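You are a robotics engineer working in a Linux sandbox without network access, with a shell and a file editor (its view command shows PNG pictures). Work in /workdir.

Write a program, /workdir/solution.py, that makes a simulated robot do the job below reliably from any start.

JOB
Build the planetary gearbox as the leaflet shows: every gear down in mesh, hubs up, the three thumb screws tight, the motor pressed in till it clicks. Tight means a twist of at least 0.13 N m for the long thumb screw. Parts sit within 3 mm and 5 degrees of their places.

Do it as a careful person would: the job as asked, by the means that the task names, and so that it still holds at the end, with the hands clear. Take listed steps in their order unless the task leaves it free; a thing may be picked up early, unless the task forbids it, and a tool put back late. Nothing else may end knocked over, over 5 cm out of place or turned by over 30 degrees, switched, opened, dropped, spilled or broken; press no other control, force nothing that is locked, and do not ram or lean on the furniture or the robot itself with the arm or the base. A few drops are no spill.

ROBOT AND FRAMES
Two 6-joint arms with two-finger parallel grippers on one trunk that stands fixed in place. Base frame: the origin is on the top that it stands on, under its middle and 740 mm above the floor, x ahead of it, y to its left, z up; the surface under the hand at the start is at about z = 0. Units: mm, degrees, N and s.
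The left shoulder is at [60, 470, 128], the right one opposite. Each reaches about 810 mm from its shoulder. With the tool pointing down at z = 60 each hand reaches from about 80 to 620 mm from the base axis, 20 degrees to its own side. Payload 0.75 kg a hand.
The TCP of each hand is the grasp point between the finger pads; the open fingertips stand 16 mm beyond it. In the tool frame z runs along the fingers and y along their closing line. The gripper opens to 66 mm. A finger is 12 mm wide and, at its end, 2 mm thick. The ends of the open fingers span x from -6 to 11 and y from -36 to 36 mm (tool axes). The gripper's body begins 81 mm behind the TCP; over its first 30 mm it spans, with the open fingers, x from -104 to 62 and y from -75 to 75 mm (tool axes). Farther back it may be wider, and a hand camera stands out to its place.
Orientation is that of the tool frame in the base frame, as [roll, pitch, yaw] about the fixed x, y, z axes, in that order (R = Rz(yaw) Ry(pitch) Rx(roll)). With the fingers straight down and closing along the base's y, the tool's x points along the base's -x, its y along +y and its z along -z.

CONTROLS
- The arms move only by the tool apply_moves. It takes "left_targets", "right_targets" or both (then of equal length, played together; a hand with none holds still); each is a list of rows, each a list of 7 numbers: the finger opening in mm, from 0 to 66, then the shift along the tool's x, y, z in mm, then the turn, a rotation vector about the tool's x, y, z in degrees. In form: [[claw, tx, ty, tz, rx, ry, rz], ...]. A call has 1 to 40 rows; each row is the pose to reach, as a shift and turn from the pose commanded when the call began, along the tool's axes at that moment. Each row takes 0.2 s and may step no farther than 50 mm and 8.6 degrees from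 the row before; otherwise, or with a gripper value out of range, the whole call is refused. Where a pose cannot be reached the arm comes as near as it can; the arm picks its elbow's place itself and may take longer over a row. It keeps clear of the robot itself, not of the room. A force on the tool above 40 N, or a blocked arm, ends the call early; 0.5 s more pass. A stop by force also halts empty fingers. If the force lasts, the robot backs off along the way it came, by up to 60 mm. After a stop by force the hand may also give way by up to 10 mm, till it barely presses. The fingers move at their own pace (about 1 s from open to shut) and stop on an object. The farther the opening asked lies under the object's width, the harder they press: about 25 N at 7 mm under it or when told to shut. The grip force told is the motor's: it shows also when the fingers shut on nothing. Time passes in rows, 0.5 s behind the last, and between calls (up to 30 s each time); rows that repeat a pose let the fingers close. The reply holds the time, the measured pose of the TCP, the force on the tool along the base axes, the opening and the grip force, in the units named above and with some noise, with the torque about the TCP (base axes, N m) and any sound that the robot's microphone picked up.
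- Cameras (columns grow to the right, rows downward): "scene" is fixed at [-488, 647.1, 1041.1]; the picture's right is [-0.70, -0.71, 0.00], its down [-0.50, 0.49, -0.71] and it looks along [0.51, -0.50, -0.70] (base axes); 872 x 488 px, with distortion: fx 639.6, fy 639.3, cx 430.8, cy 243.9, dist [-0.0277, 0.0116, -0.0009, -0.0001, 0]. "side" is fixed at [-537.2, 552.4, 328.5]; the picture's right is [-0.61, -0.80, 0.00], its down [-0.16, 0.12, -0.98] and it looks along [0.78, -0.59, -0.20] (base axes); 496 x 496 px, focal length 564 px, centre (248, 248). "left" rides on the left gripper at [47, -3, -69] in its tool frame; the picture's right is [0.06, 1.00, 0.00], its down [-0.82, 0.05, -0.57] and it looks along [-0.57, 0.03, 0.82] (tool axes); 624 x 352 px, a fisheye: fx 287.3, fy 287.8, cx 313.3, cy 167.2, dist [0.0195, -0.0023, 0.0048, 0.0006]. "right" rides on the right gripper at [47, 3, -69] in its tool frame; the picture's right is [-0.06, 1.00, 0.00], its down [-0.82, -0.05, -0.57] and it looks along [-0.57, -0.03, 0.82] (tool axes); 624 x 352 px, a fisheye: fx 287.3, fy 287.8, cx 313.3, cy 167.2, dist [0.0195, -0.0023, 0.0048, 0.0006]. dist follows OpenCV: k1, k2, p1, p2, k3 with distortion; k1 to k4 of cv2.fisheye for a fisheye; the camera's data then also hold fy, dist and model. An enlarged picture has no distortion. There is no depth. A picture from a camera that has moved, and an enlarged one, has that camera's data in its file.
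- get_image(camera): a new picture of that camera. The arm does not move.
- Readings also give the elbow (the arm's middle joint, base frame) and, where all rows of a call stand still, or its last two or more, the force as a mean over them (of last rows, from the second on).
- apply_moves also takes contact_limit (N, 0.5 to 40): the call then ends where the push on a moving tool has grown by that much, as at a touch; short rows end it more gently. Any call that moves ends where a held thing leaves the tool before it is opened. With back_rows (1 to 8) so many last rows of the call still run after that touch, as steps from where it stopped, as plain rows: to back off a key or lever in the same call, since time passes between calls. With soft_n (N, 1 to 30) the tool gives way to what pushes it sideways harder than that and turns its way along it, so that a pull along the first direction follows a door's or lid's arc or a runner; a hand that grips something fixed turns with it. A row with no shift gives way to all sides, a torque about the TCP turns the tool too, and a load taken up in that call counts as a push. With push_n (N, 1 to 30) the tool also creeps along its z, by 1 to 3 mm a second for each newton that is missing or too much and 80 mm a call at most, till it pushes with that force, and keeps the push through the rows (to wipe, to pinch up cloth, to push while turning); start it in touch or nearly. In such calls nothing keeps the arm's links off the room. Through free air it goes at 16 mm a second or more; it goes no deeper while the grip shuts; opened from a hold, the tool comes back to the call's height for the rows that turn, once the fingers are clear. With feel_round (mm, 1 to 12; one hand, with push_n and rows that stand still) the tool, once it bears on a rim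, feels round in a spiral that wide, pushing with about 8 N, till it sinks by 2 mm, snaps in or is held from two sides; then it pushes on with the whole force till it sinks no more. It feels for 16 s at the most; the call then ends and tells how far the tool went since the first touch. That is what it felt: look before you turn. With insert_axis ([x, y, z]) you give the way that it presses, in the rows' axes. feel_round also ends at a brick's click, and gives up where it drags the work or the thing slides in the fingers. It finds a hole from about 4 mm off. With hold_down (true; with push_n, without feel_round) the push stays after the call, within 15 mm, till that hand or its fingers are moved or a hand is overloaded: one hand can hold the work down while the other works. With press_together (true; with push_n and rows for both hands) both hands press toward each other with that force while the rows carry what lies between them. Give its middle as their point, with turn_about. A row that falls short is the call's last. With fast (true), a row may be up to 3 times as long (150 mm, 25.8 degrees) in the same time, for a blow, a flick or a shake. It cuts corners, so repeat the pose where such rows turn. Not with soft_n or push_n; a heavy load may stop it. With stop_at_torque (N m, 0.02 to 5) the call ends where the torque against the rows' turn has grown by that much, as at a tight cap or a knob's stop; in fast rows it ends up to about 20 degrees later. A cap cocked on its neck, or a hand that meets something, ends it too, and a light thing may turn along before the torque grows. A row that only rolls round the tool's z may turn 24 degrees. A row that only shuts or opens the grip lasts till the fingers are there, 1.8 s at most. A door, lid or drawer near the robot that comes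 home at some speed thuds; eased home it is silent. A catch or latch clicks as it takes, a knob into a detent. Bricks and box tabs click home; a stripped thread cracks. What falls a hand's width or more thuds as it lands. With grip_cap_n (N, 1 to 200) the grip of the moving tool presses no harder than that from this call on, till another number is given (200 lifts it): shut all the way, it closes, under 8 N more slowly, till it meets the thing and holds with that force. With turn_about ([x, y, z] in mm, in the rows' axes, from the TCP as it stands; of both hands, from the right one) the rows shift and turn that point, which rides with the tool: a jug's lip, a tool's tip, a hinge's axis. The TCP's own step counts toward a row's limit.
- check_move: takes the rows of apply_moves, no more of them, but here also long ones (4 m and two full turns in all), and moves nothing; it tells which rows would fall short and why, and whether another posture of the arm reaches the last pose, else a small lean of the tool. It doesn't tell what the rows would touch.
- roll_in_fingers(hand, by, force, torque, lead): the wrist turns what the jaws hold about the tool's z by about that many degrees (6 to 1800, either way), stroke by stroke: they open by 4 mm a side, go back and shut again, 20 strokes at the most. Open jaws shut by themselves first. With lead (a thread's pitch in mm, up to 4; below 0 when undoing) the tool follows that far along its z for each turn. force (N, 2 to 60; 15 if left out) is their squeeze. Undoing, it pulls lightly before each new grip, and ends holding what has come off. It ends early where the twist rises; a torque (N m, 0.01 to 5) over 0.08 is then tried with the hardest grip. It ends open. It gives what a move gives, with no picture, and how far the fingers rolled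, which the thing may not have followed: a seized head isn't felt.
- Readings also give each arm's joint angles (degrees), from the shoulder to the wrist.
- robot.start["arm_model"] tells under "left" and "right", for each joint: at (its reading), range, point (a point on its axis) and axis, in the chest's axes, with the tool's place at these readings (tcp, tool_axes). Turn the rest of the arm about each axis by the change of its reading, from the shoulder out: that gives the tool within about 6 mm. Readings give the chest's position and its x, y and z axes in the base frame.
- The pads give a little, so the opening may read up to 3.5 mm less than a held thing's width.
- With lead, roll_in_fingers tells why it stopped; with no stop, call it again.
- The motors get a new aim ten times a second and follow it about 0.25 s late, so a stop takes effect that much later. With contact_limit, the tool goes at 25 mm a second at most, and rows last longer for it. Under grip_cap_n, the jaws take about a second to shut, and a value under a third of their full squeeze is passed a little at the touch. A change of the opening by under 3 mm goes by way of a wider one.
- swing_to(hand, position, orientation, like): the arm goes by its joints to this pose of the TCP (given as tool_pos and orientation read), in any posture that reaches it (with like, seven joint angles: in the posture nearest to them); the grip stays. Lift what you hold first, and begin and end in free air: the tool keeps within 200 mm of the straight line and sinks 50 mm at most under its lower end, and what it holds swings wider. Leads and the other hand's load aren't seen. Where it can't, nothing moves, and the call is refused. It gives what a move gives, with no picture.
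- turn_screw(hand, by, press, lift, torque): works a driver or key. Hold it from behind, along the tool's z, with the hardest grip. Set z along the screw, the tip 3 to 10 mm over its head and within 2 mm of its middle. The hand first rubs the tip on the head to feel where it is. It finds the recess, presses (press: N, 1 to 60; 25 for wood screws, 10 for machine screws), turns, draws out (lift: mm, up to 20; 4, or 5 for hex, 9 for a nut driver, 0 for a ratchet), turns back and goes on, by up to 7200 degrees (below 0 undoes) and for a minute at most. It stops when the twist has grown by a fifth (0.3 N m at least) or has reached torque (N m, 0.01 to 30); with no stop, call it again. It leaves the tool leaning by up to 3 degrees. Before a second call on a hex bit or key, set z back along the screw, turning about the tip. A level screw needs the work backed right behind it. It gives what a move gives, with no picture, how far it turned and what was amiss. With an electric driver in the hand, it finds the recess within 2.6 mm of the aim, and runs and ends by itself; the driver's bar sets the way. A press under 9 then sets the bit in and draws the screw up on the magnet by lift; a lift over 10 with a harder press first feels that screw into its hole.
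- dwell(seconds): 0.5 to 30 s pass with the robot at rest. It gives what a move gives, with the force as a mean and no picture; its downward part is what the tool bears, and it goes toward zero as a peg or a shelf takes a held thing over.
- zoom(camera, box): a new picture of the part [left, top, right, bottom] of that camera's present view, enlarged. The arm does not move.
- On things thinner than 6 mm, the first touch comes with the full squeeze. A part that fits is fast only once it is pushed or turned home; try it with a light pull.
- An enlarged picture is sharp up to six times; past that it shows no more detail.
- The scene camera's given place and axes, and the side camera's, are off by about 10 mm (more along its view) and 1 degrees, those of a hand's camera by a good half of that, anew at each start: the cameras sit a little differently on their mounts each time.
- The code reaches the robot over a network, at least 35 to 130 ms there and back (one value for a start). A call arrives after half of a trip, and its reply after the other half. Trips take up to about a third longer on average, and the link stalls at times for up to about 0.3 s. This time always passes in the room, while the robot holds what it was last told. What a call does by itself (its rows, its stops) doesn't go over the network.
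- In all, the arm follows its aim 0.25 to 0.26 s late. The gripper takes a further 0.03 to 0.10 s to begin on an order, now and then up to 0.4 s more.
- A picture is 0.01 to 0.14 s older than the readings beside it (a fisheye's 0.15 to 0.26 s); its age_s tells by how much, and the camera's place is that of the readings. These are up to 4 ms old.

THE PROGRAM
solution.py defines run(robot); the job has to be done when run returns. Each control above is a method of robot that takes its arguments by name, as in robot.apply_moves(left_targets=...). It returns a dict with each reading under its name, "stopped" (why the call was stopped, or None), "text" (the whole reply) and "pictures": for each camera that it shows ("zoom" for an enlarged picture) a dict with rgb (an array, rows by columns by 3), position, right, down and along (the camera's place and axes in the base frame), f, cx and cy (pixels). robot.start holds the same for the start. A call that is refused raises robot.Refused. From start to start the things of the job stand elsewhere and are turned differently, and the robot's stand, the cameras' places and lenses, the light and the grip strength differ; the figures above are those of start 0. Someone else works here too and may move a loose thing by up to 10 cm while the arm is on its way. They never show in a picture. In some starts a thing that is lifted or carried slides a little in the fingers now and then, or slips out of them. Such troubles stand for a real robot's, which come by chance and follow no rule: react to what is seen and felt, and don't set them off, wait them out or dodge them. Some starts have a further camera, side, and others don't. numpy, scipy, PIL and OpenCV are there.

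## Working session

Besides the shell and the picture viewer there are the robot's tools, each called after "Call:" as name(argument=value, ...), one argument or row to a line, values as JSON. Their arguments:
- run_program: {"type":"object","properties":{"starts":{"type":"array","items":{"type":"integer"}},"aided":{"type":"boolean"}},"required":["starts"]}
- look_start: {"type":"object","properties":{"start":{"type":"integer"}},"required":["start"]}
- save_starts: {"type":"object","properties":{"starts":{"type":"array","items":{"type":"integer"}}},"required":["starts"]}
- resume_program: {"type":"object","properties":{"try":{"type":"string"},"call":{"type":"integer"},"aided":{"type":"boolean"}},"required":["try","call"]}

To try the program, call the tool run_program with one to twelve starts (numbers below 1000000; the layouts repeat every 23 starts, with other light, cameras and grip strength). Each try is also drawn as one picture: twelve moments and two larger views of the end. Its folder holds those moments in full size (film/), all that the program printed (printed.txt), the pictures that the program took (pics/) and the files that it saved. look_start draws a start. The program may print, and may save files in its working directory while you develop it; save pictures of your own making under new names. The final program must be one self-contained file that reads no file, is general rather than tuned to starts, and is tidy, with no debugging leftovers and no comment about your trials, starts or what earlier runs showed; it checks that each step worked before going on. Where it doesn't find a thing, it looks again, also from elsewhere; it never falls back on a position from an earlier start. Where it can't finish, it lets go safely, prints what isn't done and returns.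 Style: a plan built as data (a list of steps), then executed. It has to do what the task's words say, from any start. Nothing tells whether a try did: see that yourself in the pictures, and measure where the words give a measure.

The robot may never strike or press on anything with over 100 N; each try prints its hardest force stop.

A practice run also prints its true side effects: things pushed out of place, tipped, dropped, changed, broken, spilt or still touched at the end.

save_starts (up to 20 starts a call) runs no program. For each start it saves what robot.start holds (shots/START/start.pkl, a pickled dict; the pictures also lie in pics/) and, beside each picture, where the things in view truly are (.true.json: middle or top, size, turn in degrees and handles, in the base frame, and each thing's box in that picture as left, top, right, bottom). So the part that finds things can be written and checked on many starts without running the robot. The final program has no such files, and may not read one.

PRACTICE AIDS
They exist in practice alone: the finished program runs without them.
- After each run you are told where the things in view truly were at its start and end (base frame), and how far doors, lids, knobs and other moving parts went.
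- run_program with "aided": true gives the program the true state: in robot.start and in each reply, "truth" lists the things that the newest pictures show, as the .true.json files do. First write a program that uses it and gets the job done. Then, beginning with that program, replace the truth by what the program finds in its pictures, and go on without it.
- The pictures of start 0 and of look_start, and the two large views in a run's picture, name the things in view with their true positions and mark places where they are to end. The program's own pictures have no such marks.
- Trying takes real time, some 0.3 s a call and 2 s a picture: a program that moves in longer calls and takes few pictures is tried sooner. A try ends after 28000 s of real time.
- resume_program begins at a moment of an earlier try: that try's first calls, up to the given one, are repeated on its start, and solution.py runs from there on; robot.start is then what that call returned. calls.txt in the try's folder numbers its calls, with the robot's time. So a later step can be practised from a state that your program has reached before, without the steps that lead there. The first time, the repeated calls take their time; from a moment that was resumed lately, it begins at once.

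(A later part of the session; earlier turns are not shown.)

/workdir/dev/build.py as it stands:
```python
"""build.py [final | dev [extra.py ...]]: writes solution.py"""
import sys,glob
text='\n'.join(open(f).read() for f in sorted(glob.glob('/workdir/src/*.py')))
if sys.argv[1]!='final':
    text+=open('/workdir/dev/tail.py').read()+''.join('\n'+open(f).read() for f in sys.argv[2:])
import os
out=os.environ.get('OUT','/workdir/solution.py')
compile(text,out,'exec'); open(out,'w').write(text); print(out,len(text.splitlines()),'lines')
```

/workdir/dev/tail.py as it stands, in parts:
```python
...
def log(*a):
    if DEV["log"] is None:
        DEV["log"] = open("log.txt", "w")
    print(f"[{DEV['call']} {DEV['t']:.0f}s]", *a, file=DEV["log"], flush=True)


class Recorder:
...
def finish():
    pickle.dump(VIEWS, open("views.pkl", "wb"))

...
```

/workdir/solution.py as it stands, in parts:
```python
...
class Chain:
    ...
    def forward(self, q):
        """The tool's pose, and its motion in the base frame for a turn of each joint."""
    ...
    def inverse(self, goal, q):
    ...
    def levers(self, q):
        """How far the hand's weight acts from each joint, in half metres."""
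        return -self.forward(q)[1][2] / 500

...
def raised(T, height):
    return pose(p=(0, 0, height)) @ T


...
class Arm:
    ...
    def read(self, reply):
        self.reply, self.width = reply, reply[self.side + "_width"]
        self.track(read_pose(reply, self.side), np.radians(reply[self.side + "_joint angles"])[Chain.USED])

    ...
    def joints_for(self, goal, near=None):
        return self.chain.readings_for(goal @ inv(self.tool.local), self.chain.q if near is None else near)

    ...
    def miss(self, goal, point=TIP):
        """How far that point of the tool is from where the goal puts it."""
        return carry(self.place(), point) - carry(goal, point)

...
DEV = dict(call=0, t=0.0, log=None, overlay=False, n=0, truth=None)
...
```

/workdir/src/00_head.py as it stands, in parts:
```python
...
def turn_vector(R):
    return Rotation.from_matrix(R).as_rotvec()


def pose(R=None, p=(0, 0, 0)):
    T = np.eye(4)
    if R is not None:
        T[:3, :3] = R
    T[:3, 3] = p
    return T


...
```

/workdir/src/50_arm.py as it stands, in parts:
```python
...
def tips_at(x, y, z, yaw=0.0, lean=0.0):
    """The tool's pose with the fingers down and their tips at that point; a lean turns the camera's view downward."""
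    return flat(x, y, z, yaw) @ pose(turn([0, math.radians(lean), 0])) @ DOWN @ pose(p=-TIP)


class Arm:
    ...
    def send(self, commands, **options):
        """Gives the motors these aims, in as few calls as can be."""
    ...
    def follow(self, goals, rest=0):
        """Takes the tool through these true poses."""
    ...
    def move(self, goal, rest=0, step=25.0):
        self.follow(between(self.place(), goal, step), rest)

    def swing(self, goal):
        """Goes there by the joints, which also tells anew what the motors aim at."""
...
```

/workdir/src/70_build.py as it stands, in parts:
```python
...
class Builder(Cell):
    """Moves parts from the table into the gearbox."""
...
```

View /workdir/view/m1.png

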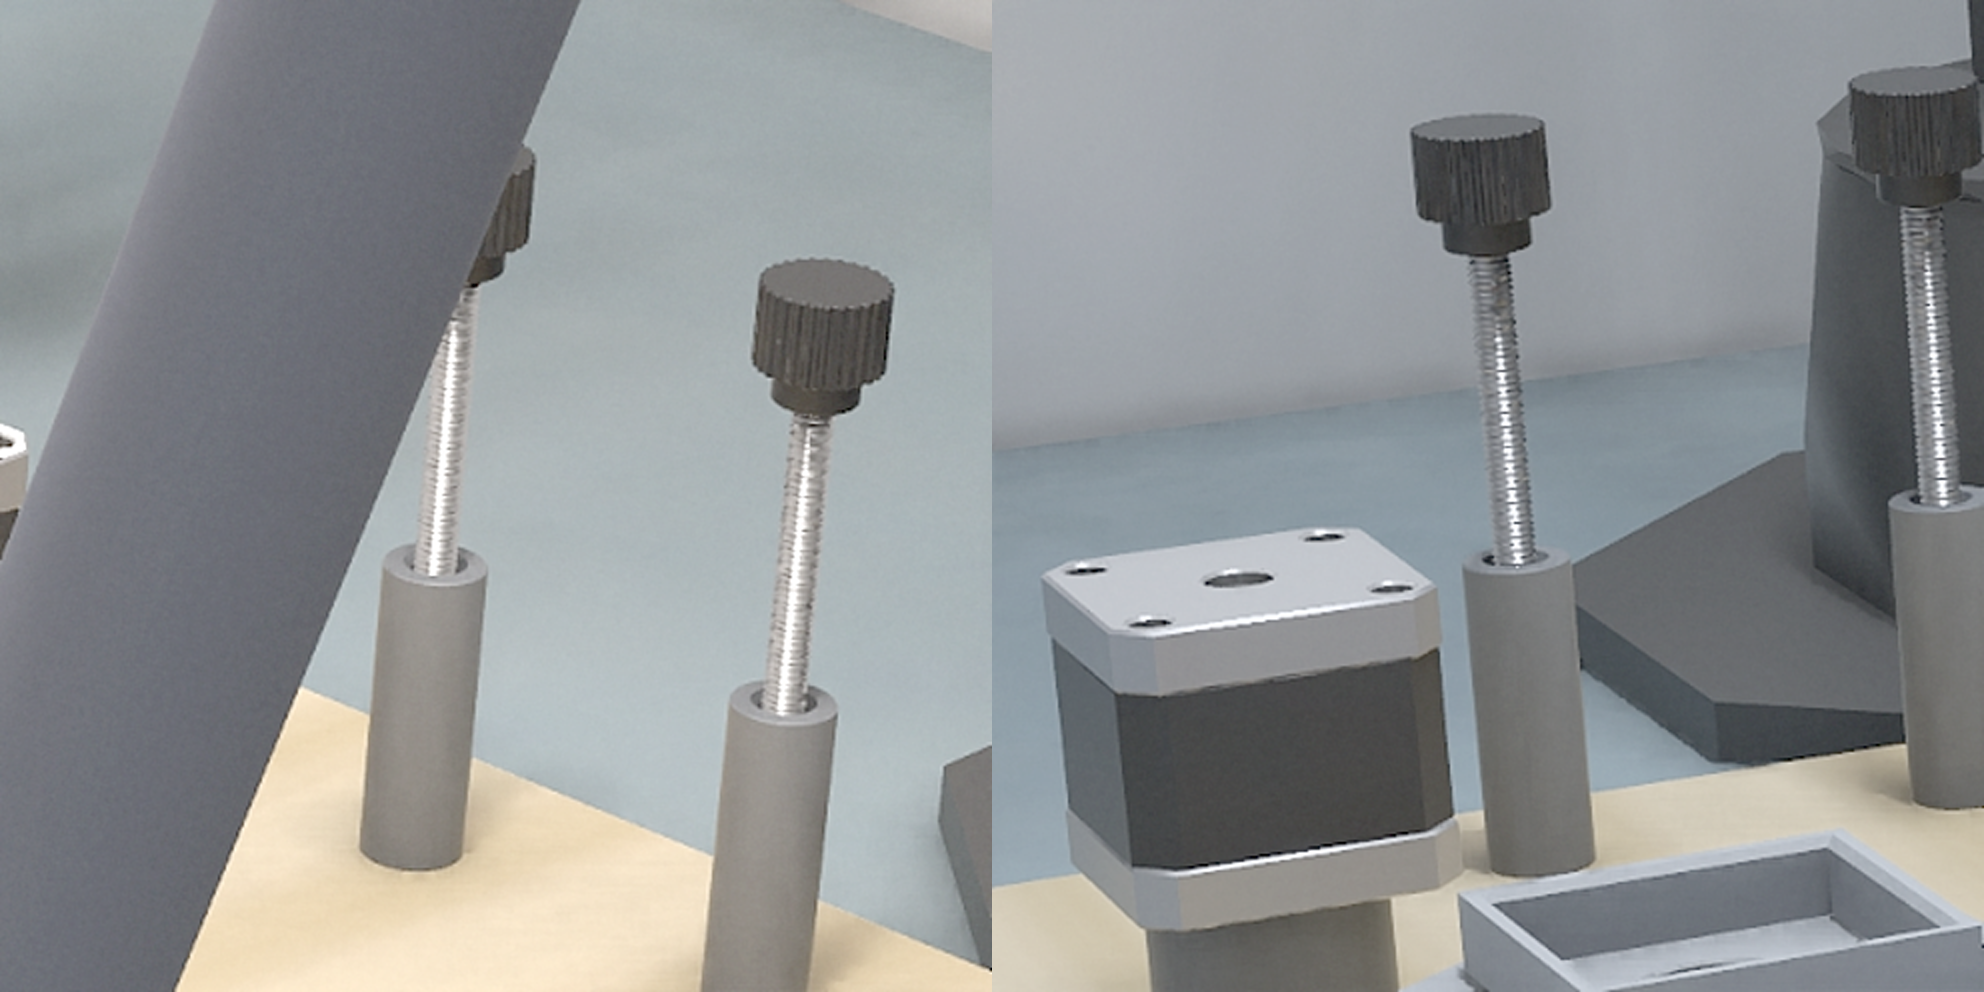

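```bash
cd /workdir && cat > /tmp/s2.py <<'E'
exec(open('/workdir/dev/eng.py').read())
p=pickle.load(open('runs/007_start2/sd_screw.pkl','rb')); g=p['rgb'].mean(2).astype('float32')
ys=np.arange(135,275,.25); xs=(1490-992)/2+(ys-130)*(1517-1490)/(560-260)
for o in (-6,0,6):
    l=cv2.remap(g,(xs+o)[None].astype('float32'),ys[None].astype('float32'),cv2.INTER_CUBIC)[0]; l-=np.convolve(l,np.ones(41)/41,'same')
    F=np.abs(np.fft.rfft(l*np.hanning(len(l)),8192)); k=F[150:].argmax()+150; print('pitch px',8192*.25/k, 'mm',8192*.25/k/3.46)
for s in (0,1,7,13):
  d=json.load(open(f'shots/{s}/pics/000_scene.true.json')); print(sorted({t['name'] for t in d['things']}))
E
python3 /tmp/s2.py
cat > /tmp/x_lag.py <<'E'
LAGS=[]
_arr=Arm.arrive
def arrive(self,goal,rest=2):
    b=self.bias.copy(); _arr(self,goal,rest)
    q=self.chain.q; lag=self.chain.inverse(self.command,q)-q
    dq=self.joints_for(goal)-self.joints_for(raised(goal,9))
    print(self.side[0],DEV['call'],'lag',np.degrees(lag),'dq',np.degrees(dq),'miss',self.miss(goal),'%.2f'%self.chain.levers(q)[1], self.held.kind.name[:4] if self.held else '')
Arm.arrive=arrive
E
cat runs/012_start1/solution.py /tmp/x_lag.py > /tmp/replay.py; SRC=/tmp/replay.py python3 dev/replay.py runs/012_start1 > /tmp/lag1.txt; wc -l /tmp/lag1.txt; sed -n '1,28p;92,125p' /tmp/lag1.txt
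```

```text
pitch px 3.4770797962648556 mm 1.0049363573019814
pitch px 3.471186440677966 mm 1.0032330753404526
pitch px 3.471186440677966 mm 1.0032330753404526
['blue planet carrier', 'gearbox stand', 'green planet carrier', 'grey gearbox lid', 'long thumb screw', 'orange ring gear', 'red sun gear', 'wide ball bearing', 'yellow planet gear']
['blue planet carrier', 'gearbox stand', 'green planet carrier', 'grey gearbox lid', 'long thumb screw', 'orange ring gear', 'red sun gear', 'wide ball bearing', 'yellow planet gear']
['blue planet carrier', 'gearbox stand', 'green planet carrier', 'grey gearbox lid', 'long thumb screw', 'orange ring gear', 'red sun gear', 'wide ball bearing', 'yellow planet gear']
['blue planet carrier', 'gearbox stand', 'green planet carrier', 'grey gearbox lid', 'long thumb screw', 'orange ring gear', 'red sun gear', 'wide ball bearing', 'yellow planet gear']
104 /tmp/lag1.txt
l 70 lag [-0.13 -0.14 -0.08  0.1  -0.14 -0.12] dq [-0.    1.08  0.67 -0.   -1.75 -0.  ] miss [0.12 0.12 0.39] 0.67 
l 72 lag [ 0.13 -0.2  -0.   -0.14 -0.22  0.35] dq [-0.    1.11  0.63 -0.   -1.74 -0.  ] miss [-0.33 -0.1   0.13] 0.67 
l 79 lag [ 0.17 -0.4   0.11 -0.11 -0.31  0.32] dq [-0.    0.59  0.83  0.   -1.42 -0.01] miss [ 0.39 -0.09 -0.09] 0.97 bear
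l 80 lag [ 0.05 -0.26 -0.17 -0.02 -0.08  0.08] dq [-0.    0.59  0.83  0.   -1.42 -0.01] miss [-0.66  0.27 -0.2 ] 0.97 bear
l 81 lag [-0.1  -0.26 -0.21  0.08 -0.04 -0.03] dq [-0.    0.59  0.83  0.   -1.42 -0.01] miss [ 0.59  0.39 -0.3 ] 0.97 bear
l 82 lag [ 0.14 -0.33 -0.14  0.01  0.    0.2 ] dq [-0.    0.59  0.83  0.   -1.42 -0.01] miss [ 0.34 -0.32 -0.3 ] 0.97 bear
l 94 lag [-0.33  0.39 -0.18 -0.08 -0.21 -0.09] dq [-0.    1.1   1.31 -0.   -2.41 -0.  ] miss [-0.71  0.25  0.94] 0.30 
l 96 lag [ 0.09 -0.05 -0.04 -0.17 -0.15  0.29] dq [-0.    1.45  1.19 -0.   -2.65  0.  ] miss [ 0.6  -0.29 -0.07] 0.30 
l 103 lag [ 0.01 -0.36 -0.15  0.14 -0.09 -0.15] dq [-0.    0.46  1.02  0.   -1.48 -0.01] miss [-1.53 -0.12 -1.68] 0.97 blue
l 104 lag [-0.1  -0.37 -0.21  0.01 -0.07 -0.01] dq [-0.    0.46  1.02  0.   -1.48 -0.01] miss [ 0.67  0.45 -0.6 ] 0.97 blue
l 105 lag [ 0.13 -0.44 -0.03 -0.   -0.2   0.06] dq [-0.    0.46  1.02  0.   -1.48 -0.01] miss [ 0.46 -0.16  0.1 ] 0.97 blue
l 106 lag [-0.03 -0.26 -0.34  0.19  0.1  -0.3 ] dq [-0.    0.46  1.02  0.   -1.48 -0.01] miss [-1.12 -0.01 -0.03] 0.97 blue
l 107 lag [-0.2  -0.37 -0.15  0.14 -0.1  -0.25] dq [-0.    0.46  1.02  0.   -1.48 -0.01] miss [ 0.33  0.04 -0.  ] 0.97 blue
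l 118 lag [-0.15 -0.07 -0.17 -0.03 -0.01 -0.16] dq [-0.    0.99  0.79 -0.   -1.79  0.  ] miss [ 0.63 -0.25  0.95] 0.65 
l 120 lag [ 0.15 -0.18  0.07  0.   -0.37  0.16] dq [-0.    1.05  0.74 -0.   -1.79  0.  ] miss [ 0.48 -0.11  0.75] 0.65 
l 121 lag [ 0.07  0.   -0.39  0.13  0.19 -0.17] dq [-0.    1.05  0.74 -0.   -1.79  0.  ] miss [-0.69  0.27 -0.61] 0.65 
l 128 lag [-0.07 -0.33 -0.23  0.05 -0.03  0.11] dq [-0.    0.6   0.86 -0.   -1.46  0.01] miss [ 1.06  0.59 -1.17] 0.92 ring
l 129 lag [ 0.02 -0.2  -0.28  0.03  0.07  0.04] dq [-0.    0.6   0.86 -0.   -1.46  0.  ] miss [-1.93 -0.72  0.58] 0.92 ring
l 130 lag [-0.09 -0.19 -0.28 -0.04 -0.01 -0.05] dq [-0.    0.6   0.86 -0.   -1.46  0.  ] miss [1.4  0.65 0.21] 0.92 ring
l 131 lag [ 0.04 -0.2  -0.4   0.05  0.08  0.07] dq [-0.    0.6   0.86 -0.   -1.46  0.  ] miss [-1.39  0.02 -0.69] 0.92 ring
l 132 lag [-0.09 -0.3  -0.18 -0.1  -0.01 -0.22] dq [-0.    0.6   0.86 -0.   -1.46  0.  ] miss [ 1.21 -0.39  0.2 ] 0.92 ring
l 133 lag [ 0.08 -0.08 -0.35 -0.12  0.1  -0.1 ] dq [-0.    0.6   0.86 -0.   -1.46  0.  ] miss [-0.45 -0.12  0.98] 0.92 ring
l 134 lag [-0.16 -0.22 -0.32 -0.1   0.17  0.03] dq [-0.    0.6   0.86 -0.   -1.46  0.  ] miss [ 0.24 -0.21 -0.6 ] 0.92 ring
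r 146 lag [ 0.   -0.03 -0.12  0.03 -0.18 -0.  ] dq [-0.    0.98  0.71 -0.   -1.69  0.  ] miss [ 0.65 -0.45  0.92] 0.69 
r 148 lag [-0.05 -0.13 -0.16  0.15 -0.04 -0.22] dq [-0.    1.03  0.66 -0.   -1.69 -0.  ] miss [-0.93  0.07 -0.41] 0.69 
r 149 lag [-0.02 -0.17  0.03  0.11 -0.29 -0.  ] dq [-0.    1.03  0.66 -0.   -1.69 -0.  ] miss [0.97 0.11 0.43] 0.69 
r 150 lag [ 0.16 -0.2  -0.03 -0.16 -0.16  0.1 ] dq [-0.    1.03  0.66 -0.   -1.69 -0.  ] miss [-0.53  0.23 -0.27] 0.69 
r 157 lag [ 0.06 -0.26 -0.11  0.05 -0.21 -0.15] dq [-0.    0.34  1.16 -0.   -1.5   0.01] miss [-0.48 -0.32  0.11] 1.01 plan
l 366 lag [-0.15 -0.37 -0.    0.11 -0.29 -0.05] dq [-0.    0.29  1.27 -0.   -1.56 -0.  ] miss [0.24 0.2  0.51] 0.97 sun 
r 379 lag [-0.2  -0.15 -0.07  0.22 -0.16 -0.47] dq [-0.01  0.84  0.86 -0.   -1.7   0.  ] miss [0.06 0.35 0.52] 0.69 
r 381 lag [-0.04  0.09 -0.23  0.01 -0.02 -0.18] dq [-0.01  0.89  0.8  -0.   -1.69  0.  ] miss [ 0.23 -0.12  0.96] 0.69 
r 382 lag [ 0.02 -0.07 -0.05  0.09 -0.22 -0.23] dq [-0.01  0.89  0.8  -0.   -1.69  0.  ] miss [-0.28  0.45  0.25] 0.69 
r 389 lag [ 0.03 -0.33 -0.29  0.02 -0.02 -0.15] dq [-0.01  0.17  1.45 -0.   -1.62  0.  ] miss [-0.49 -0.15 -2.42] 0.97 lid
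r 390 lag [ 0.03 -0.43  0.17  0.02 -0.56 -0.18] dq [-0.01  0.17  1.45 -0.   -1.62  0.  ] miss [ 2.22 -0.62  1.28] 0.97 lid
r 391 lag [ 0.16 -0.5  -0.18 -0.08 -0.12 -0.02] dq [-0.01  0.17  1.45 -0.   -1.62  0.  ] miss [-1.39  0.42 -2.27] 0.97 lid
r 392 lag [-0.04 -0.35 -0.36 -0.08 -0.02 -0.19] dq [-0.01  0.17  1.45 -0.   -1.62  0.  ] miss [ 0.45 -0.41  0.11] 0.97 lid
r 393 lag [ 0.08 -0.18 -0.24  0.01 -0.03 -0.05] dq [-0.01  0.17  1.45 -0.   -1.62  0.  ] miss [-0.7   0.47  2.12] 0.97 lid
r 394 lag [ 0.03 -0.37 -0.15 -0.04 -0.18  0.07] dq [-0.01  0.17  1.45 -0.   -1.62  0.  ] miss [ 0.99 -0.34 -0.93] 0.97 lid
r 395 lag [ 0.1  -0.39 -0.09 -0.02 -0.32  0.01] dq [-0.01  0.17  1.45 -0.   -1.62  0.  ] miss [-0.73 -0.22 -0.26] 0.97 lid
all done
cpu 82
```

```bash
cd /workdir && cat > /tmp/x_lag.py <<'E'
LAGS=[]
_arr=Arm.arrive
def arrive(self,goal,rest=2):
    q0=self.chain.q.copy(); c0=self.chain.inverse(self.command,q0); _arr(self,goal,rest)
    q=self.chain.q; c=self.chain.inverse(self.command,q)
    dq=self.joints_for(goal)-self.joints_for(raised(goal,9))
    LAGS.append(dict(side=self.side,call=DEV['call'],q0=q0,c0=c0,q=q,c=c,dq=dq,h=self.heading.copy(),rest=rest,load=self.chain.levers(q)[1],held=self.held.kind.name if self.held else '',J=self.chain.forward(q)[1],miss=self.miss(goal)))
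    pickle.dump(LAGS,open(os.environ['LAGOUT'],'wb'))
Arm.arrive=arrive
E
for r in 012_start0 012_start1 012_start7 011_start0 011_start1 011_start4 011_start7; do cat runs/$r/solution.py /tmp/x_lag.py > /tmp/replay.py; LAGOUT=/tmp/lag_$r.pkl SRC=/tmp/replay.py python3 dev/replay.py runs/$r > /dev/null 2>&1; done; ls /tmp/lag_*
cat > /tmp/s3.py <<'E'
import pickle,glob,numpy as np
np.set_printoptions(precision=2,suppress=True,linewidth=200)
L=pickle.load(open('/tmp/lag_012_start1.pkl','rb'))
for a,b in zip(L,L[1:]):
    if b['call']==a['call']+1 and b['held']: print(b['side'][0],b['call'],'dc',np.degrees(b['c']-a['c']),'dq',np.degrees(b['q']-a['q']),'h',b['h'],'lag',np.degrees(b['c']-b['q']))
E
python3 /tmp/s3.py | head -50
```

```text
/tmp/lag_012_start0.pkl
/tmp/lag_012_start1.pkl
/tmp/lag_012_start7.pkl
l 80 dc [ 0.02 -0.05  0.08  0.02 -0.07  0.02] dq [ 0.14 -0.19  0.35 -0.07 -0.29  0.26] h [ 1.  1.  1. -1. -1.  1.] lag [ 0.05 -0.26 -0.17 -0.02 -0.08  0.08]
l 81 dc [-0.34  0.07 -0.14  0.21  0.11 -0.44] dq [-0.2   0.07 -0.09  0.11  0.07 -0.33] h [-1.  1.  1.  1. -1. -1.] lag [-0.1  -0.26 -0.21  0.08 -0.04 -0.03]
l 82 dc [ 0.33  0.03 -0.08 -0.17  0.07  0.36] dq [ 0.09  0.09 -0.16 -0.1   0.03  0.13] h [ 1.  1.  1. -1. -1.  1.] lag [ 0.14 -0.33 -0.14  0.01  0.    0.2 ]
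l 104 dc [-0.48 -0.15 -0.05  0.09  0.07 -0.09] dq [-0.37 -0.13  0.    0.22  0.06 -0.23] h [-1.  1.  1.  1. -1. -1.] lag [-0.1  -0.37 -0.21  0.01 -0.07 -0.01]
l 105 dc [ 0.37 -0.02 -0.04 -0.23  0.01  0.38] dq [ 0.14  0.05 -0.22 -0.22  0.14  0.3 ] h [ 1.  1.  1. -1. -1.  1.] lag [ 0.13 -0.44 -0.03 -0.   -0.2   0.06]
l 106 dc [ 0.01 -0.05  0.09  0.22 -0.07 -0.4 ] dq [ 0.17 -0.23  0.41  0.03 -0.37 -0.04] h [ 1.  1.  1.  1. -1. -1.] lag [-0.03 -0.26 -0.34  0.19  0.1  -0.3 ]
l 107 dc [-0.38  0.09 -0.15  0.04  0.15 -0.08] dq [-0.21  0.2  -0.34  0.08  0.35 -0.13] h [-1.  1.  1.  1. -1. -1.] lag [-0.2  -0.37 -0.15  0.14 -0.1  -0.25]
l 129 dc [ 0.38 -0.14  0.02  0.24 -0.04  0.13] dq [ 0.3  -0.27  0.08  0.26 -0.14  0.19] h [ 1.  1.  1.  1. -1.  1.] lag [ 0.02 -0.2  -0.28  0.03  0.07  0.04]
l 130 dc [-0.44  0.1  -0.05 -0.31  0.09 -0.35] dq [-0.34  0.08 -0.06 -0.24  0.17 -0.25] h [-1.  1.  1. -1. -1. -1.] lag [-0.09 -0.19 -0.28 -0.04 -0.01 -0.05]
l 131 dc [ 0.42  0.02  0.    0.23 -0.06  0.47] dq [ 0.3   0.04  0.12  0.14 -0.15  0.35] h [ 1.  1.  1.  1. -1.  1.] lag [ 0.04 -0.2  -0.4   0.05  0.08  0.07]
l 132 dc [-0.41 -0.01 -0.11 -0.22  0.07 -0.44] dq [-0.27  0.09 -0.32 -0.06  0.16 -0.15] h [-1.  1.  1. -1. -1. -1.] lag [-0.09 -0.3  -0.18 -0.1  -0.01 -0.22]
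l 133 dc [ 0.36 -0.06  0.12  0.   -0.05 -0.01] dq [ 0.18 -0.28  0.29  0.02 -0.15 -0.13] h [ 1.  1.  1. -1. -1. -1.] lag [ 0.08 -0.08 -0.35 -0.12  0.1  -0.1 ]
l 134 dc [-0.31  0.11 -0.05 -0.01  0.04  0.37] dq [-0.07  0.25 -0.08 -0.02 -0.03  0.24] h [-1.  1.  1. -1. -1.  1.] lag [-0.16 -0.22 -0.32 -0.1   0.17  0.03]
r 158 dc [-0.35  0.03 -0.05  0.27 -0.   -0.05] dq [-0.25  0.06  0.26  0.32 -0.31 -0.41] h [-1.  1.  1.  1. -1. -1.] lag [-0.04 -0.28 -0.42 -0.01  0.09  0.21]
r 159 dc [ 0.41  0.   -0.31 -0.29  0.27  0.61] dq [ 0.26  0.1  -0.68 -0.27  0.51  0.99] h [ 1.  1.  1. -1. -1.  1.] lag [ 0.11 -0.37 -0.05 -0.03 -0.15 -0.17]
r 160 dc [-0.35 -0.06  0.2   0.24 -0.12 -0.71] dq [-0.23  0.07  0.14  0.29  0.09 -0.88] h [-1.  1.  1.  1. -1. -1.] lag [-0.02 -0.5   0.01 -0.07 -0.36 -0.01]
r 185 dc [-0.03 -0.07 -0.15  0.1  -0.07  0.34] dq [-0.17  0.02 -0.53  0.28  0.2   0.15] h [-1.  1.  1.  1. -1.  1.] lag [-0.03 -0.37  0.12  0.13 -0.44  0.04]
r 186 dc [ 0.37 -0.06  0.22 -0.26 -0.16 -0.37] dq [ 0.26 -0.07  0.1  -0.33 -0.07 -0.15] h [ 1.  1.  1. -1. -1. -1.] lag [ 0.08 -0.36  0.24  0.2  -0.53 -0.18]
r 187 dc [-0.35 -0.02  0.16  0.26 -0.12  0.32] dq [-0.24 -0.06  0.39  0.37 -0.38  0.05] h [-1.  1.  1.  1. -1.  1.] lag [-0.02 -0.32  0.01  0.08 -0.27  0.08]
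r 212 dc [-0.35  0.02 -0.12 -0.02  0.08 -0.14] dq [-0.21  0.   -0.18  0.    0.17 -0.32] h [-1.  1.  1. -1. -1. -1.] lag [-0.01 -0.18 -0.15 -0.05 -0.11  0.04]
r 213 dc [ 0.33  0.02 -0.01 -0.03 -0.02  0.35] dq [ 0.21 -0.04  0.11 -0.1  -0.08  0.23] h [ 1.  1.  1. -1. -1.  1.] lag [ 0.12 -0.12 -0.27  0.02 -0.05  0.15]
r 214 dc [-0.35  0.04 -0.07  0.2   0.03 -0.39] dq [-0.16  0.31 -0.3   0.21  0.44 -0.32] h [-1.  1.  1.  1. -1. -1.] lag [-0.07 -0.39 -0.04  0.01 -0.47  0.08]
r 215 dc [ 0.31 -0.14  0.11 -0.25 -0.24  0.4 ] dq [ 0.04 -0.57  0.68 -0.02 -0.91  0.45] h [ 1.  1.  1. -1. -1.  1.] lag [ 0.2   0.04 -0.61 -0.22  0.21  0.03]
l 261 dc [ 0.02 -0.06 -0.17 -0.09  0.12 -0.  ] dq [-0.02 -0.14 -0.15 -0.1  -0.01  0.01] h [ 1.  1.  1. -1. -1.  1.] lag [-0.02 -0.22 -0.29 -0.01  0.13 -0.12]
l 262 dc [ 0.03  0.04 -0.02 -0.    0.09 -0.01] dq [-0.    0.12 -0.09 -0.11  0.17  0.04] h [ 1.  1.  1. -1. -1.  1.] lag [ 0.   -0.3  -0.22  0.1   0.04 -0.16]
l 263 dc [ 0.03 -0.03  0.03  0.22 -0.02 -0.33] dq [ 0.03 -0.06  0.2   0.3  -0.09 -0.36] h [ 1.  1.  1.  1. -1. -1.] lag [-0.   -0.26 -0.39  0.02  0.12 -0.13]
l 264 dc [ 0.01  0.01 -0.09 -0.28  0.03  0.49] dq [-0.    0.06 -0.39 -0.18  0.43  0.36] h [ 1.  1.  1. -1. -1.  1.] lag [ 0.01 -0.32 -0.09 -0.07 -0.28  0.  ]
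r 287 dc [-0.32 -0.02 -0.24  0.25  0.18 -0.56] dq [-0.09  0.42 -0.89  0.12  0.7  -0.82] h [-1.  1.  1.  1. -1. -1.] lag [-0.1  -0.65  0.33  0.14 -0.57  0.1 ]
r 288 dc [ 0.31 -0.27  0.38 -0.17 -0.3   0.62] dq [ 0.18 -0.5   0.85 -0.09 -0.67  0.81] h [ 1.  1.  1. -1. -1.  1.] lag [ 0.02 -0.42 -0.14  0.06 -0.19 -0.09]
r 289 dc [-0.36  0.03 -0.13  0.2   0.1  -0.46] dq [-0.29  0.03 -0.41  0.1   0.39 -0.42] h [-1.  1.  1.  1. -1. -1.] lag [-0.05 -0.43  0.14  0.17 -0.48 -0.13]
r 290 dc [ 0.42  0.01  0.17 -0.18 -0.19  0.44] dq [ 0.32 -0.02  0.42 -0.1  -0.42  0.35] h [ 1.  1.  1. -1. -1.  1.] lag [ 0.05 -0.4  -0.11  0.08 -0.25 -0.04]
r 291 dc [-0.38  0.02 -0.14  0.21  0.12 -0.42] dq [-0.16  0.1  -0.41  0.19  0.37 -0.19] h [-1.  1.  1.  1. -1. -1.] lag [-0.17 -0.48  0.17  0.1  -0.5  -0.26]
r 314 dc [-0.3  -0.22  0.2  -0.23 -0.21  0.52] dq [-0.28 -0.45  0.77 -0.12 -0.54  0.76] h [-1.  1.  1. -1. -1.  1.] lag [ 0.   -0.29 -0.28 -0.03 -0.18 -0.09]
r 315 dc [ 0.5   0.08 -0.39  0.    0.17 -0.64] dq [ 0.43 -0.13 -0.34 -0.05 -0.   -0.67] h [ 1.  1.  1. -1. -1. -1.] lag [ 0.07 -0.08 -0.33  0.03 -0.01 -0.05]
r 316 dc [-0.45  0.2  -0.09  0.21  0.18  0.55] dq [-0.29  0.37 -0.35  0.15  0.48  0.58] h [-1.  1.  1.  1. -1.  1.] lag [-0.08 -0.25 -0.07  0.09 -0.31 -0.08]
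r 340 dc [ 0.   -0.04 -0.29 -0.2   0.21  0.45] dq [ 0.   -0.02 -0.45 -0.04  0.36  0.49] h [ 1.  1.  1. -1. -1.  1.] lag [ 0.2  -0.29 -0.1  -0.14 -0.17  0.01]
l 364 dc [ 0.33  0.11 -0.33 -0.29  0.28  0.11] dq [ 0.11  0.13 -0.52 -0.2   0.32  0.25] h [ 1.  1.  1. -1. -1.  1.] lag [ 0.09 -0.25 -0.31 -0.14  0.13 -0.02]
l 365 dc [-0.3   0.04 -0.01 -0.02  0.09 -0.34] dq [-0.04 -0.01  0.01 -0.13  0.06 -0.02] h [-1.  1.  1. -1. -1. -1.] lag [-0.17 -0.2  -0.33 -0.03  0.16 -0.34]
l 366 dc [ 0.    0.04 -0.02  0.22  0.06 -0.03] dq [-0.02  0.2  -0.35  0.09  0.51 -0.33] h [-1.  1.  1.  1. -1. -1.] lag [-0.15 -0.37 -0.    0.11 -0.29 -0.05]
r 390 dc [-0.33 -0.16 -0.16  0.    0.13  0.02] dq [-0.32 -0.06 -0.61  0.    0.67  0.05] h [-1.  1.  1. -1. -1.  1.] lag [ 0.03 -0.43  0.17  0.02 -0.56 -0.18]
r 391 dc [ 0.53 -0.11  0.4  -0.   -0.48 -0.32] dq [ 0.4  -0.04  0.75  0.1  -0.93 -0.49] h [ 1.  1.  1. -1. -1. -1.] lag [ 0.16 -0.5  -0.18 -0.08 -0.12 -0.02]
r 392 dc [-0.39 -0.07 -0.27 -0.09  0.35  0.73] dq [-0.19 -0.22 -0.1  -0.09  0.25  0.91] h [-1.  1.  1. -1. -1.  1.] lag [-0.04 -0.35 -0.36 -0.08 -0.02 -0.19]
r 393 dc [ 0.32  0.08 -0.12 -0.01  0.08 -0.55] dq [ 0.2  -0.09 -0.24 -0.1   0.1  -0.7 ] h [ 1.  1.  1. -1. -1. -1.] lag [ 0.08 -0.18 -0.24  0.01 -0.03 -0.05]
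r 394 dc [-0.4   0.2   0.04  0.24  0.04  0.55] dq [-0.35  0.39 -0.05  0.29  0.18  0.43] h [-1.  1.  1.  1. -1.  1.] lag [ 0.03 -0.37 -0.15 -0.04 -0.18  0.07]
r 395 dc [ 0.41 -0.1   0.06 -0.29 -0.09 -0.39] dq [ 0.34 -0.08  0.   -0.31  0.06 -0.33] h [ 1.  1.  1. -1. -1. -1.] lag [ 0.1  -0.39 -0.09 -0.02 -0.32  0.01]
```

```bash
cd /workdir && cat > dev/x_move.py <<'E'
def run(robot):
    robot = Recorder(robot)
    cell = Builder(robot); arm = cell.arms["right"]; ch = arm.chain
    goal = tips_at(170, -10, 110, 10)
    arm.swing(tips_at(200, -320, 205)); arm.move(goal, 2)
    q0 = ch.inverse(goal, ch.q); C0 = ch.forward(q0)[0]
    def show(tag, C=C0):
        d = arm.reading[:3, 3] - C[:3, 3]
        log(tag, "d", d, "turn", np.degrees(turn_vector(arm.reading[:3, :3] @ C[:3, :3].T)), "lag", np.degrees(ch.inverse(C, ch.q) - ch.q), arm.reply["right_joint angles"])
    for i in range(6):
        arm.send([raised(C0, h) for h in (9, 9, 6.5, 4.5, 2.5, 1, 0, 0, 0)]); show("cycle")
    for i in range(4):
        arm.send([C0] * 2); show("still")
    for i in range(5):
        arm.send([raised(C0, h) for h in (6, 6, 5, 4, 3.2, 2.4, 1.8, 1.2, .8, .4, .2, 0, 0, 0)]); show("slow")
    amp = np.radians([.5, 1.4, .9, .5, .6, .6])
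    for i in range(6):
        arm.send([raised(C0, 5 * (-1) ** i)] * 2 + [ch.forward(q0 + amp * a * (-1) ** k)[0] for k, a in enumerate(np.linspace(1, 0, 9)) for _ in range(2)] + [C0]); show("dither")
    for axis in range(3):
        for s in (.4, .8, 1.2, 1.6, 2, 2.4, 2, 1.6, 1.2, .8, .4, 0):
            arm.send([pose(p=np.eye(3)[axis] * s) @ C0] * 2); show(f"step{axis} {s}")
    finish()
E
python3 dev/build.py dev dev/x_move.py
```

```text
/workdir/solution.py 1483 lines
```

Call:
run_program(
  starts=[1],
)

```text
start 1: the program ran to its end; ended at 105 s after 59 calls; force stops 0; side effects: none; picture: runs/013_start1/film.png
truly, at the start (base frame, mm): gearbox stand middle [164.0, 3.0, 20.0], turned -99.0 degrees; wide ball bearing middle [75.0, 140.0, 13.0], turned -90.0 degrees; blue planet carrier middle [95.0, 330.0, 33.0], turned -90.0 degrees; green planet carrier middle [95.0, 230.0, 29.0], turned -90.0 degrees; orange ring gear middle [230.0, 308.0, 23.0], turned -90.0 degrees; yellow planet gear middle [123.0, -132.0, 18.0], turned -90.0 degrees; yellow planet gear middle [123.0, -192.0, 18.0], turned -83.0 degrees; yellow planet gear middle [123.0, -252.0, 18.0], turned -76.0 degrees; orange ring gear middle [230.0, 172.0, 23.0], turned -90.0 degrees; yellow planet gear middle [63.0, -132.0, 18.0], turned -90.0 degrees; yellow planet gear middle [63.0, -192.0, 18.0], turned -83.0 degrees; yellow planet gear middle [63.0, -252.0, 18.0], turned -76.0 degrees; red sun gear middle [137.0, 140.0, 24.0], turned -90.0 degrees; grey gearbox lid middle [237.0, -168.0, 32.0], turned -90.0 degrees; long thumb screw middle [195.0, -348.0, 63.0], turned -90.0 degrees; long thumb screw middle [133.0, -348.0, 63.0], turned -90.0 degrees
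truly, at the end (base frame, mm): gearbox stand middle [164.0, 3.0, 20.0], turned -99.0 degrees; wide ball bearing middle [75.0, 140.0, 13.0], turned -90.0 degrees; blue planet carrier middle [95.0, 330.0, 33.0], turned -90.0 degrees; green planet carrier middle [95.0, 230.0, 29.0], turned -90.0 degrees; orange ring gear middle [230.0, 308.0, 23.0], turned -90.0 degrees; yellow planet gear middle [123.0, -132.0, 18.0], turned -90.0 degrees; yellow planet gear middle [123.0, -192.0, 18.0], turned -83.0 degrees; yellow planet gear middle [123.0, -252.0, 18.0], turned -76.0 degrees; orange ring gear middle [230.0, 172.0, 23.0], turned -90.0 degrees; yellow planet gear middle [63.0, -132.0, 18.0], turned -90.0 degrees; yellow planet gear middle [63.0, -192.0, 18.0], turned -83.0 degrees; yellow planet gear middle [63.0, -252.0, 18.0], turned -76.0 degrees; red sun gear middle [137.0, 140.0, 24.0], turned -90.0 degrees; grey gearbox lid middle [237.0, -168.0, 32.0], turned -90.0 degrees; long thumb screw middle [195.0, -348.0, 63.0], turned -90.0 degrees; long thumb screw middle [133.0, -348.0, 63.0], turned -90.0 degrees
```

```bash
cd /workdir && cut -d']' -f2- runs/013_start1/log.txt | cut -c1-150
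```

```text
 cycle d [-0.76 -1.13 -3.2 ] turn [-0.53  0.11  0.  ] lag [-0.06 -0.24 -0.24  0.02 -0.06 -0.07] [76.3, 24.6, 0.0, 75.7, 0.0, 80.3, 66.3]
 cycle d [-0.66 -0.93 -3.2 ] turn [-0.53  0.11  0.  ] lag [-0.06 -0.28 -0.17  0.02 -0.09 -0.06] [76.3, 24.7, 0.0, 75.6, 0.0, 80.3, 66.3]
 cycle d [-0.26 -0.83 -3.3 ] turn [-0.53  0.11  0.  ] lag [-0.01 -0.33 -0.12  0.02 -0.09 -0.02] [76.3, 24.7, 0.0, 75.5, 0.0, 80.3, 66.3]
 cycle d [-0.36 -1.13 -3.6 ] turn [-0.63  0.09  0.  ] lag [-0.03 -0.34 -0.16  0.06 -0.13 -0.04] [76.3, 24.8, 0.0, 75.5, 0.0, 80.4, 66.2]
 cycle d [-0.26 -0.83 -3.5 ] turn [-0.53  0.11  0.  ] lag [-0.01 -0.33 -0.15  0.02 -0.06 -0.02] [76.3, 24.8, 0.0, 75.4, 0.0, 80.3, 66.2]
 cycle d [-0.26 -0.93 -3.3 ] turn [-0.63  0.09  0.  ] lag [-0.03 -0.37 -0.05  0.06 -0.21 -0.04] [76.3, 24.8, 0.0, 75.4, 0.0, 80.5, 66.2]
 still d [-0.66 -1.33 -4.4 ] turn [-0.64  0.19  0.  ] lag [-0.03 -0.34 -0.31 -0.03 -0.02 -0.02] [76.3, 24.8, 0.0, 75.5, 0.0, 80.4, 66.2]
 still d [-0.66 -1.43 -4.6 ] turn [-0.74  0.17  0.  ] lag [-0.04 -0.39 -0.26  0.01 -0.1  -0.04] [76.3, 24.8, 0.0, 75.6, 0.0, 80.3, 66.2]
 still d [-0.66 -1.43 -4.8 ] turn [-0.74  0.17  0.  ] lag [-0.04 -0.4  -0.29  0.01 -0.07 -0.04] [76.3, 24.8, 0.0, 75.6, 0.1, 80.3, 66.2]
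 still d [-0.36 -1.43 -5.  ] turn [-0.74  0.17  0.  ] lag [-0.   -0.42 -0.29  0.01 -0.05 -0.  ] [76.3, 24.8, 0.0, 75.6, 0.1, 80.3, 66.2]
 slow d [-0.36 -1.33 -4.6 ] turn [-0.74  0.17  0.  ] lag [-0.01 -0.43 -0.21  0.01 -0.13 -0.01] [76.3, 24.9, 0.0, 75.5, 0.1, 80.4, 66.2]
 slow d [-0.26 -1.23 -4.8 ] turn [-0.74  0.17  0.  ] lag [ 0.   -0.46 -0.19  0.01 -0.11  0.  ] [76.3, 24.9, 0.0, 75.5, 0.1, 80.4, 66.2]
 slow d [-0.26 -0.93 -4.7 ] turn [-0.64  0.19  0.  ] lag [ 0.01 -0.45 -0.19 -0.03 -0.03  0.02] [76.3, 24.9, 0.0, 75.4, 0.1, 80.4, 66.2]
 slow d [-0.56 -1.43 -6.4 ] turn [-0.76  0.27  0.  ] lag [ 0.01 -0.5  -0.45 -0.09  0.14  0.03] [76.3, 24.9, 0.0, 75.7, 0.1, 80.2, 66.2]
 slow d [-0.26 -1.03 -4.8 ] turn [-0.76  0.27  0.  ] lag [ 0.03 -0.53 -0.08 -0.09 -0.19  0.05] [76.3, 25.0, 0.0, 75.4, 0.1, 80.4, 66.2]
 dither d [ -1.36  -1.23 -11.4 ] turn [-1.3   0.48  0.11] lag [-0.06 -1.11 -0.44 -0.16  0.17  0.08] [76.3, 25.5, 0.0, 75.8, 0.2, 80.1, 66.1]
 dither d [ -0.16  -1.23 -11.4 ] turn [-1.4   0.47 -0.19] lag [ 0.07 -1.23 -0.24 -0.12  0.   -0.1 ] [76.2, 25.7, 0.0, 75.6, 0.1, 80.2, 66.3]
 dither d [ -1.06  -1.53 -10.6 ] turn [-1.29  0.38  0.21] lag [-0.05 -1.   -0.45 -0.06  0.12  0.16] [76.3, 25.4, 0.0, 75.8, 0.1, 80.2, 66.0]
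 dither d [ -1.06  -1.33 -12.4 ] turn [-1.38  0.36  0.11] lag [-0.08 -1.18 -0.52 -0.03  0.27  0.04] [76.3, 25.6, 0.0, 75.8, 0.1, 80.0, 66.2]
 dither d [ -0.16  -2.53 -12.5 ] turn [-1.78  0.29  0.11] lag [-0.   -1.25 -0.43  0.14 -0.12  0.08] [76.3, 25.7, 0.0, 75.8, -0.1, 80.3, 66.2]
 dither d [-0.86 -1.23 -9.9 ] turn [-1.38  0.37 -0.09] lag [-0.05 -1.11 -0.15 -0.03 -0.18 -0.14] [76.3, 25.5, 0.0, 75.5, 0.1, 80.4, 66.3]
 step0 0.4 d [-0.76 -1.23 -9.8 ] turn [-1.38  0.37 -0.09] lag [-0.04 -1.11 -0.13 -0.03 -0.2  -0.13] [76.3, 25.5, 0.0, 75.5, 0.0, 80.4, 66.3]
 step0 0.8 d [-0.76 -1.23 -9.7 ] turn [-1.38  0.37 -0.09] lag [-0.04 -1.11 -0.11 -0.03 -0.21 -0.13] [76.3, 25.5, 0.0, 75.5, 0.0, 80.4, 66.3]
 step0 1.2 d [-0.76 -1.13 -9.6 ] turn [-1.38  0.37 -0.09] lag [-0.04 -1.12 -0.07 -0.03 -0.24 -0.13] [76.3, 25.5, 0.0, 75.5, 0.0, 80.4, 66.3]
 step0 1.6 d [-0.66 -1.13 -9.5 ] turn [-1.37  0.27 -0.09] lag [-0.07 -1.09 -0.09  0.06 -0.2  -0.18] [76.3, 25.5, 0.0, 75.4, 0.0, 80.4, 66.3]
 step0 2 d [ 0.44 -1.43 -9.6 ] turn [-1.37  0.27 -0.09] lag [ 0.07 -1.09 -0.12  0.07 -0.18 -0.04] [76.2, 25.5, 0.0, 75.4, 0.0, 80.4, 66.2]
 step0 2.4 d [ 0.44 -1.43 -9.6 ] turn [-1.37  0.27 -0.09] lag [ 0.07 -1.09 -0.12  0.07 -0.18 -0.04] [76.2, 25.5, 0.0, 75.4, 0.0, 80.4, 66.2]
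 step0 2 d [ 0.44 -1.43 -9.6 ] turn [-1.37  0.27 -0.09] lag [ 0.07 -1.09 -0.12  0.07 -0.18 -0.04] [76.2, 25.5, 0.0, 75.4, 0.0, 80.4, 66.2]
 step0 1.6 d [ 0.54 -1.43 -9.6 ] turn [-1.37  0.27 -0.09] lag [ 0.08 -1.1  -0.11  0.07 -0.19 -0.03] [76.2, 25.5, 0.0, 75.4, 0.0, 80.4, 66.2]
 step0 1.2 d [ 0.54 -1.43 -9.5 ] turn [-1.37  0.27 -0.09] lag [ 0.08 -1.09 -0.1   0.07 -0.2  -0.03] [76.2, 25.5, 0.0, 75.4, 0.0, 80.4, 66.2]
 step0 0.8 d [ 0.54 -1.43 -9.5 ] turn [-1.37  0.27 -0.09] lag [ 0.08 -1.09 -0.1   0.07 -0.2  -0.03] [76.2, 25.5, 0.0, 75.4, 0.0, 80.4, 66.2]
 step0 0.4 d [ 0.54 -1.43 -9.5 ] turn [-1.37  0.27 -0.09] lag [ 0.08 -1.09 -0.1   0.07 -0.2  -0.03] [76.2, 25.5, 0.0, 75.4, 0.0, 80.4, 66.2]
 step0 0 d [ 0.54 -1.53 -9.5 ] turn [-1.37  0.27 -0.09] lag [ 0.08 -1.07 -0.13  0.07 -0.19 -0.03] [76.2, 25.5, 0.0, 75.4, 0.0, 80.4, 66.2]
 step1 0.4 d [ 0.34 -1.53 -9.5 ] turn [-1.37  0.27 -0.09] lag [ 0.06 -1.06 -0.14  0.07 -0.19 -0.05] [76.2, 25.5, 0.0, 75.4, 0.0, 80.4, 66.2]
 step1 0.8 d [ 0.34 -1.53 -9.4 ] turn [-1.37  0.27 -0.09] lag [ 0.06 -1.06 -0.13  0.07 -0.2  -0.05] [76.2, 25.5, 0.0, 75.4, 0.0, 80.5, 66.2]
 step1 1.2 d [ 0.34 -1.43 -9.3 ] turn [-1.37  0.27 -0.09] lag [ 0.05 -1.07 -0.09  0.07 -0.23 -0.05] [76.2, 25.5, 0.0, 75.4, 0.0, 80.5, 66.2]
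 step1 1.6 d [ 0.34 -1.43 -9.2 ] turn [-1.37  0.27 -0.09] lag [ 0.05 -1.07 -0.07  0.07 -0.25 -0.05] [76.2, 25.5, 0.0, 75.4, 0.0, 80.5, 66.2]
 step1 2 d [-0.06 -1.23 -9.1 ] turn [-1.37  0.27  0.01] lag [ 0.   -1.09 -0.03  0.07 -0.28 -0.01] [76.3, 25.5, 0.0, 75.3, 0.0, 80.5, 66.3]
 step1 2.4 d [ 0.04 -0.73 -8.7 ] turn [-1.27  0.28  0.01] lag [ 0.01 -1.11  0.09  0.03 -0.28  0.02] [76.3, 25.5, 0.0, 75.2, 0.0, 80.5, 66.3]
 step1 2 d [ 0.04 -0.63 -8.6 ] turn [-1.27  0.28  0.01] lag [ 0.01 -1.13  0.14  0.03 -0.31  0.01] [76.3, 25.6, 0.0, 75.2, 0.0, 80.5, 66.3]
 step1 1.6 d [ 0.04 -0.53 -8.5 ] turn [-1.27  0.28  0.01] lag [ 0.01 -1.14  0.18  0.03 -0.34  0.01] [76.3, 25.6, 0.0, 75.2, 0.0, 80.5, 66.3]
 step1 1.2 d [ 0.04 -0.53 -8.4 ] turn [-1.27  0.28  0.01] lag [ 0.01 -1.14  0.19  0.03 -0.36  0.01] [76.3, 25.6, 0.0, 75.1, 0.0, 80.6, 66.3]
 step1 0.8 d [ 0.04 -0.53 -8.4 ] turn [-1.27  0.28  0.01] lag [ 0.01 -1.14  0.19  0.03 -0.36  0.01] [76.3, 25.6, 0.0, 75.1, 0.0, 80.6, 66.3]
 step1 0.4 d [ 0.04 -0.53 -8.4 ] turn [-1.27  0.28  0.01] lag [ 0.01 -1.14  0.19  0.03 -0.36  0.01] [76.3, 25.6, 0.0, 75.2, 0.0, 80.6, 66.3]
 step1 0 d [ 0.04 -0.63 -8.5 ] turn [-1.27  0.28  0.01] lag [ 0.01 -1.12  0.15  0.03 -0.33  0.01] [76.3, 25.6, 0.0, 75.2, 0.0, 80.6, 66.3]
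 step2 0.4 d [ 0.04 -0.73 -8.5 ] turn [-1.27  0.28  0.01] lag [ 0.01 -1.1   0.12  0.03 -0.31  0.02] [76.3, 25.6, 0.0, 75.2, 0.0, 80.6, 66.3]
 step2 0.8 d [-0.06 -0.73 -8.6 ] turn [-1.27  0.28  0.01] lag [ 0.   -1.1   0.09  0.03 -0.29  0.  ] [76.3, 25.6, 0.0, 75.2, 0.0, 80.6, 66.3]
 step2 1.2 d [-0.06 -0.83 -8.6 ] turn [-1.27  0.28  0.01] lag [ 0.01 -1.08  0.06  0.03 -0.28  0.01] [76.3, 25.6, 0.0, 75.2, 0.0, 80.6, 66.3]
 step2 1.6 d [-0.06 -0.83 -8.6 ] turn [-1.27  0.28  0.01] lag [ 0.01 -1.08  0.06  0.03 -0.28  0.01] [76.3, 25.6, 0.0, 75.2, 0.0, 80.6, 66.3]
 step2 2 d [-0.16 -1.23 -8.5 ] turn [-1.37  0.27  0.01] lag [-0.01 -1.06  0.04  0.07 -0.38 -0.02] [76.3, 25.5, 0.0, 75.2, 0.0, 80.7, 66.3]
 step2 2.4 d [-0.16 -1.23 -8.4 ] turn [-1.37  0.27  0.01] lag [-0.01 -1.05  0.06  0.07 -0.39 -0.02] [76.3, 25.5, 0.0, 75.2, 0.0, 80.7, 66.3]
 step2 2 d [-0.16 -1.23 -8.4 ] turn [-1.37  0.27  0.01] lag [-0.01 -1.05  0.06  0.07 -0.39 -0.02] [76.3, 25.5, 0.0, 75.2, 0.0, 80.7, 66.3]
 step2 1.6 d [-0.16 -1.23 -8.3 ] turn [-1.47  0.25  0.01] lag [-0.03 -1.12  0.18  0.11 -0.54 -0.04] [76.3, 25.5, 0.0, 75.2, 0.0, 80.7, 66.3]
 step2 1.2 d [-0.26 -1.03 -8.3 ] turn [-1.47  0.25  0.01] lag [-0.05 -1.15  0.23  0.11 -0.56 -0.06] [76.3, 25.5, 0.0, 75.2, 0.0, 80.7, 66.3]
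 step2 0.8 d [-0.26 -1.13 -8.3 ] turn [-1.47  0.25  0.01] lag [-0.04 -1.13  0.2   0.11 -0.55 -0.06] [76.3, 25.5, 0.0, 75.2, 0.0, 80.7, 66.3]
 step2 0.4 d [-0.26 -1.13 -8.3 ] turn [-1.47  0.25  0.01] lag [-0.04 -1.13  0.2   0.11 -0.55 -0.06] [76.3, 25.5, 0.0, 75.2, 0.0, 80.7, 66.3]
 step2 0 d [-0.26 -1.13 -8.3 ] turn [-1.47  0.25  0.01] lag [-0.04 -1.13  0.2   0.11 -0.55 -0.06] [76.3, 25.5, 0.0, 75.2, 0.0, 80.7, 66.3]
```

```bash
cd /workdir && cat > dev/x_move.py <<'E'
def run(robot):
    robot = Recorder(robot)
    cell = Builder(robot); arm = cell.arms["right"]; ch = arm.chain
    rng = np.random.default_rng(0); out = []
    arm.swing(tips_at(200, -320, 205))
    for place in ((170, -10, 130, 10), (110, -200, 90, 10)):
        arm.move(tips_at(*place), 2)
        for name, hs, run_in in (("P0", (9, 9, 6.5, 4.5, 2.5, 1, 0), .6), ("P1", (12, 12, 8, 4, 0), .6), ("P2", (16, 16, 8, 0), .6), ("P3", (10, 10, 0), .6),
                         ("P4", (15, 15, 12, 9, 6, 3, 0), 1.0), ("P5", (20, 20, 13, 7, 3, 1, 0), 1.0), ("P6", (10, 10, 10, 5, 0), .4)):
            miss = []
            for i in range(9):
                goal = pose(p=rng.uniform(-.8, .8, 3)) @ tips_at(*place)
                q = arm.joints_for(goal); top = arm.joints_for(raised(goal, hs[0])) - np.radians([run_in, 0, 0, run_in, 0, run_in])
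                way = [top] + [q + (top - q) * h / hs[0] for h in hs]
                arm.follow([ch.forward(w)[0] for w in way], 2)
                miss.append(np.r_[arm.miss(goal), np.degrees(q - ch.q)])
            miss = np.array(miss)[1:]
            log(name, "mean", miss.mean(0), "sd", miss.std(0))
    finish()
E
python3 dev/build.py dev dev/x_move.py
```

```text
/workdir/solution.py 1480 lines
```

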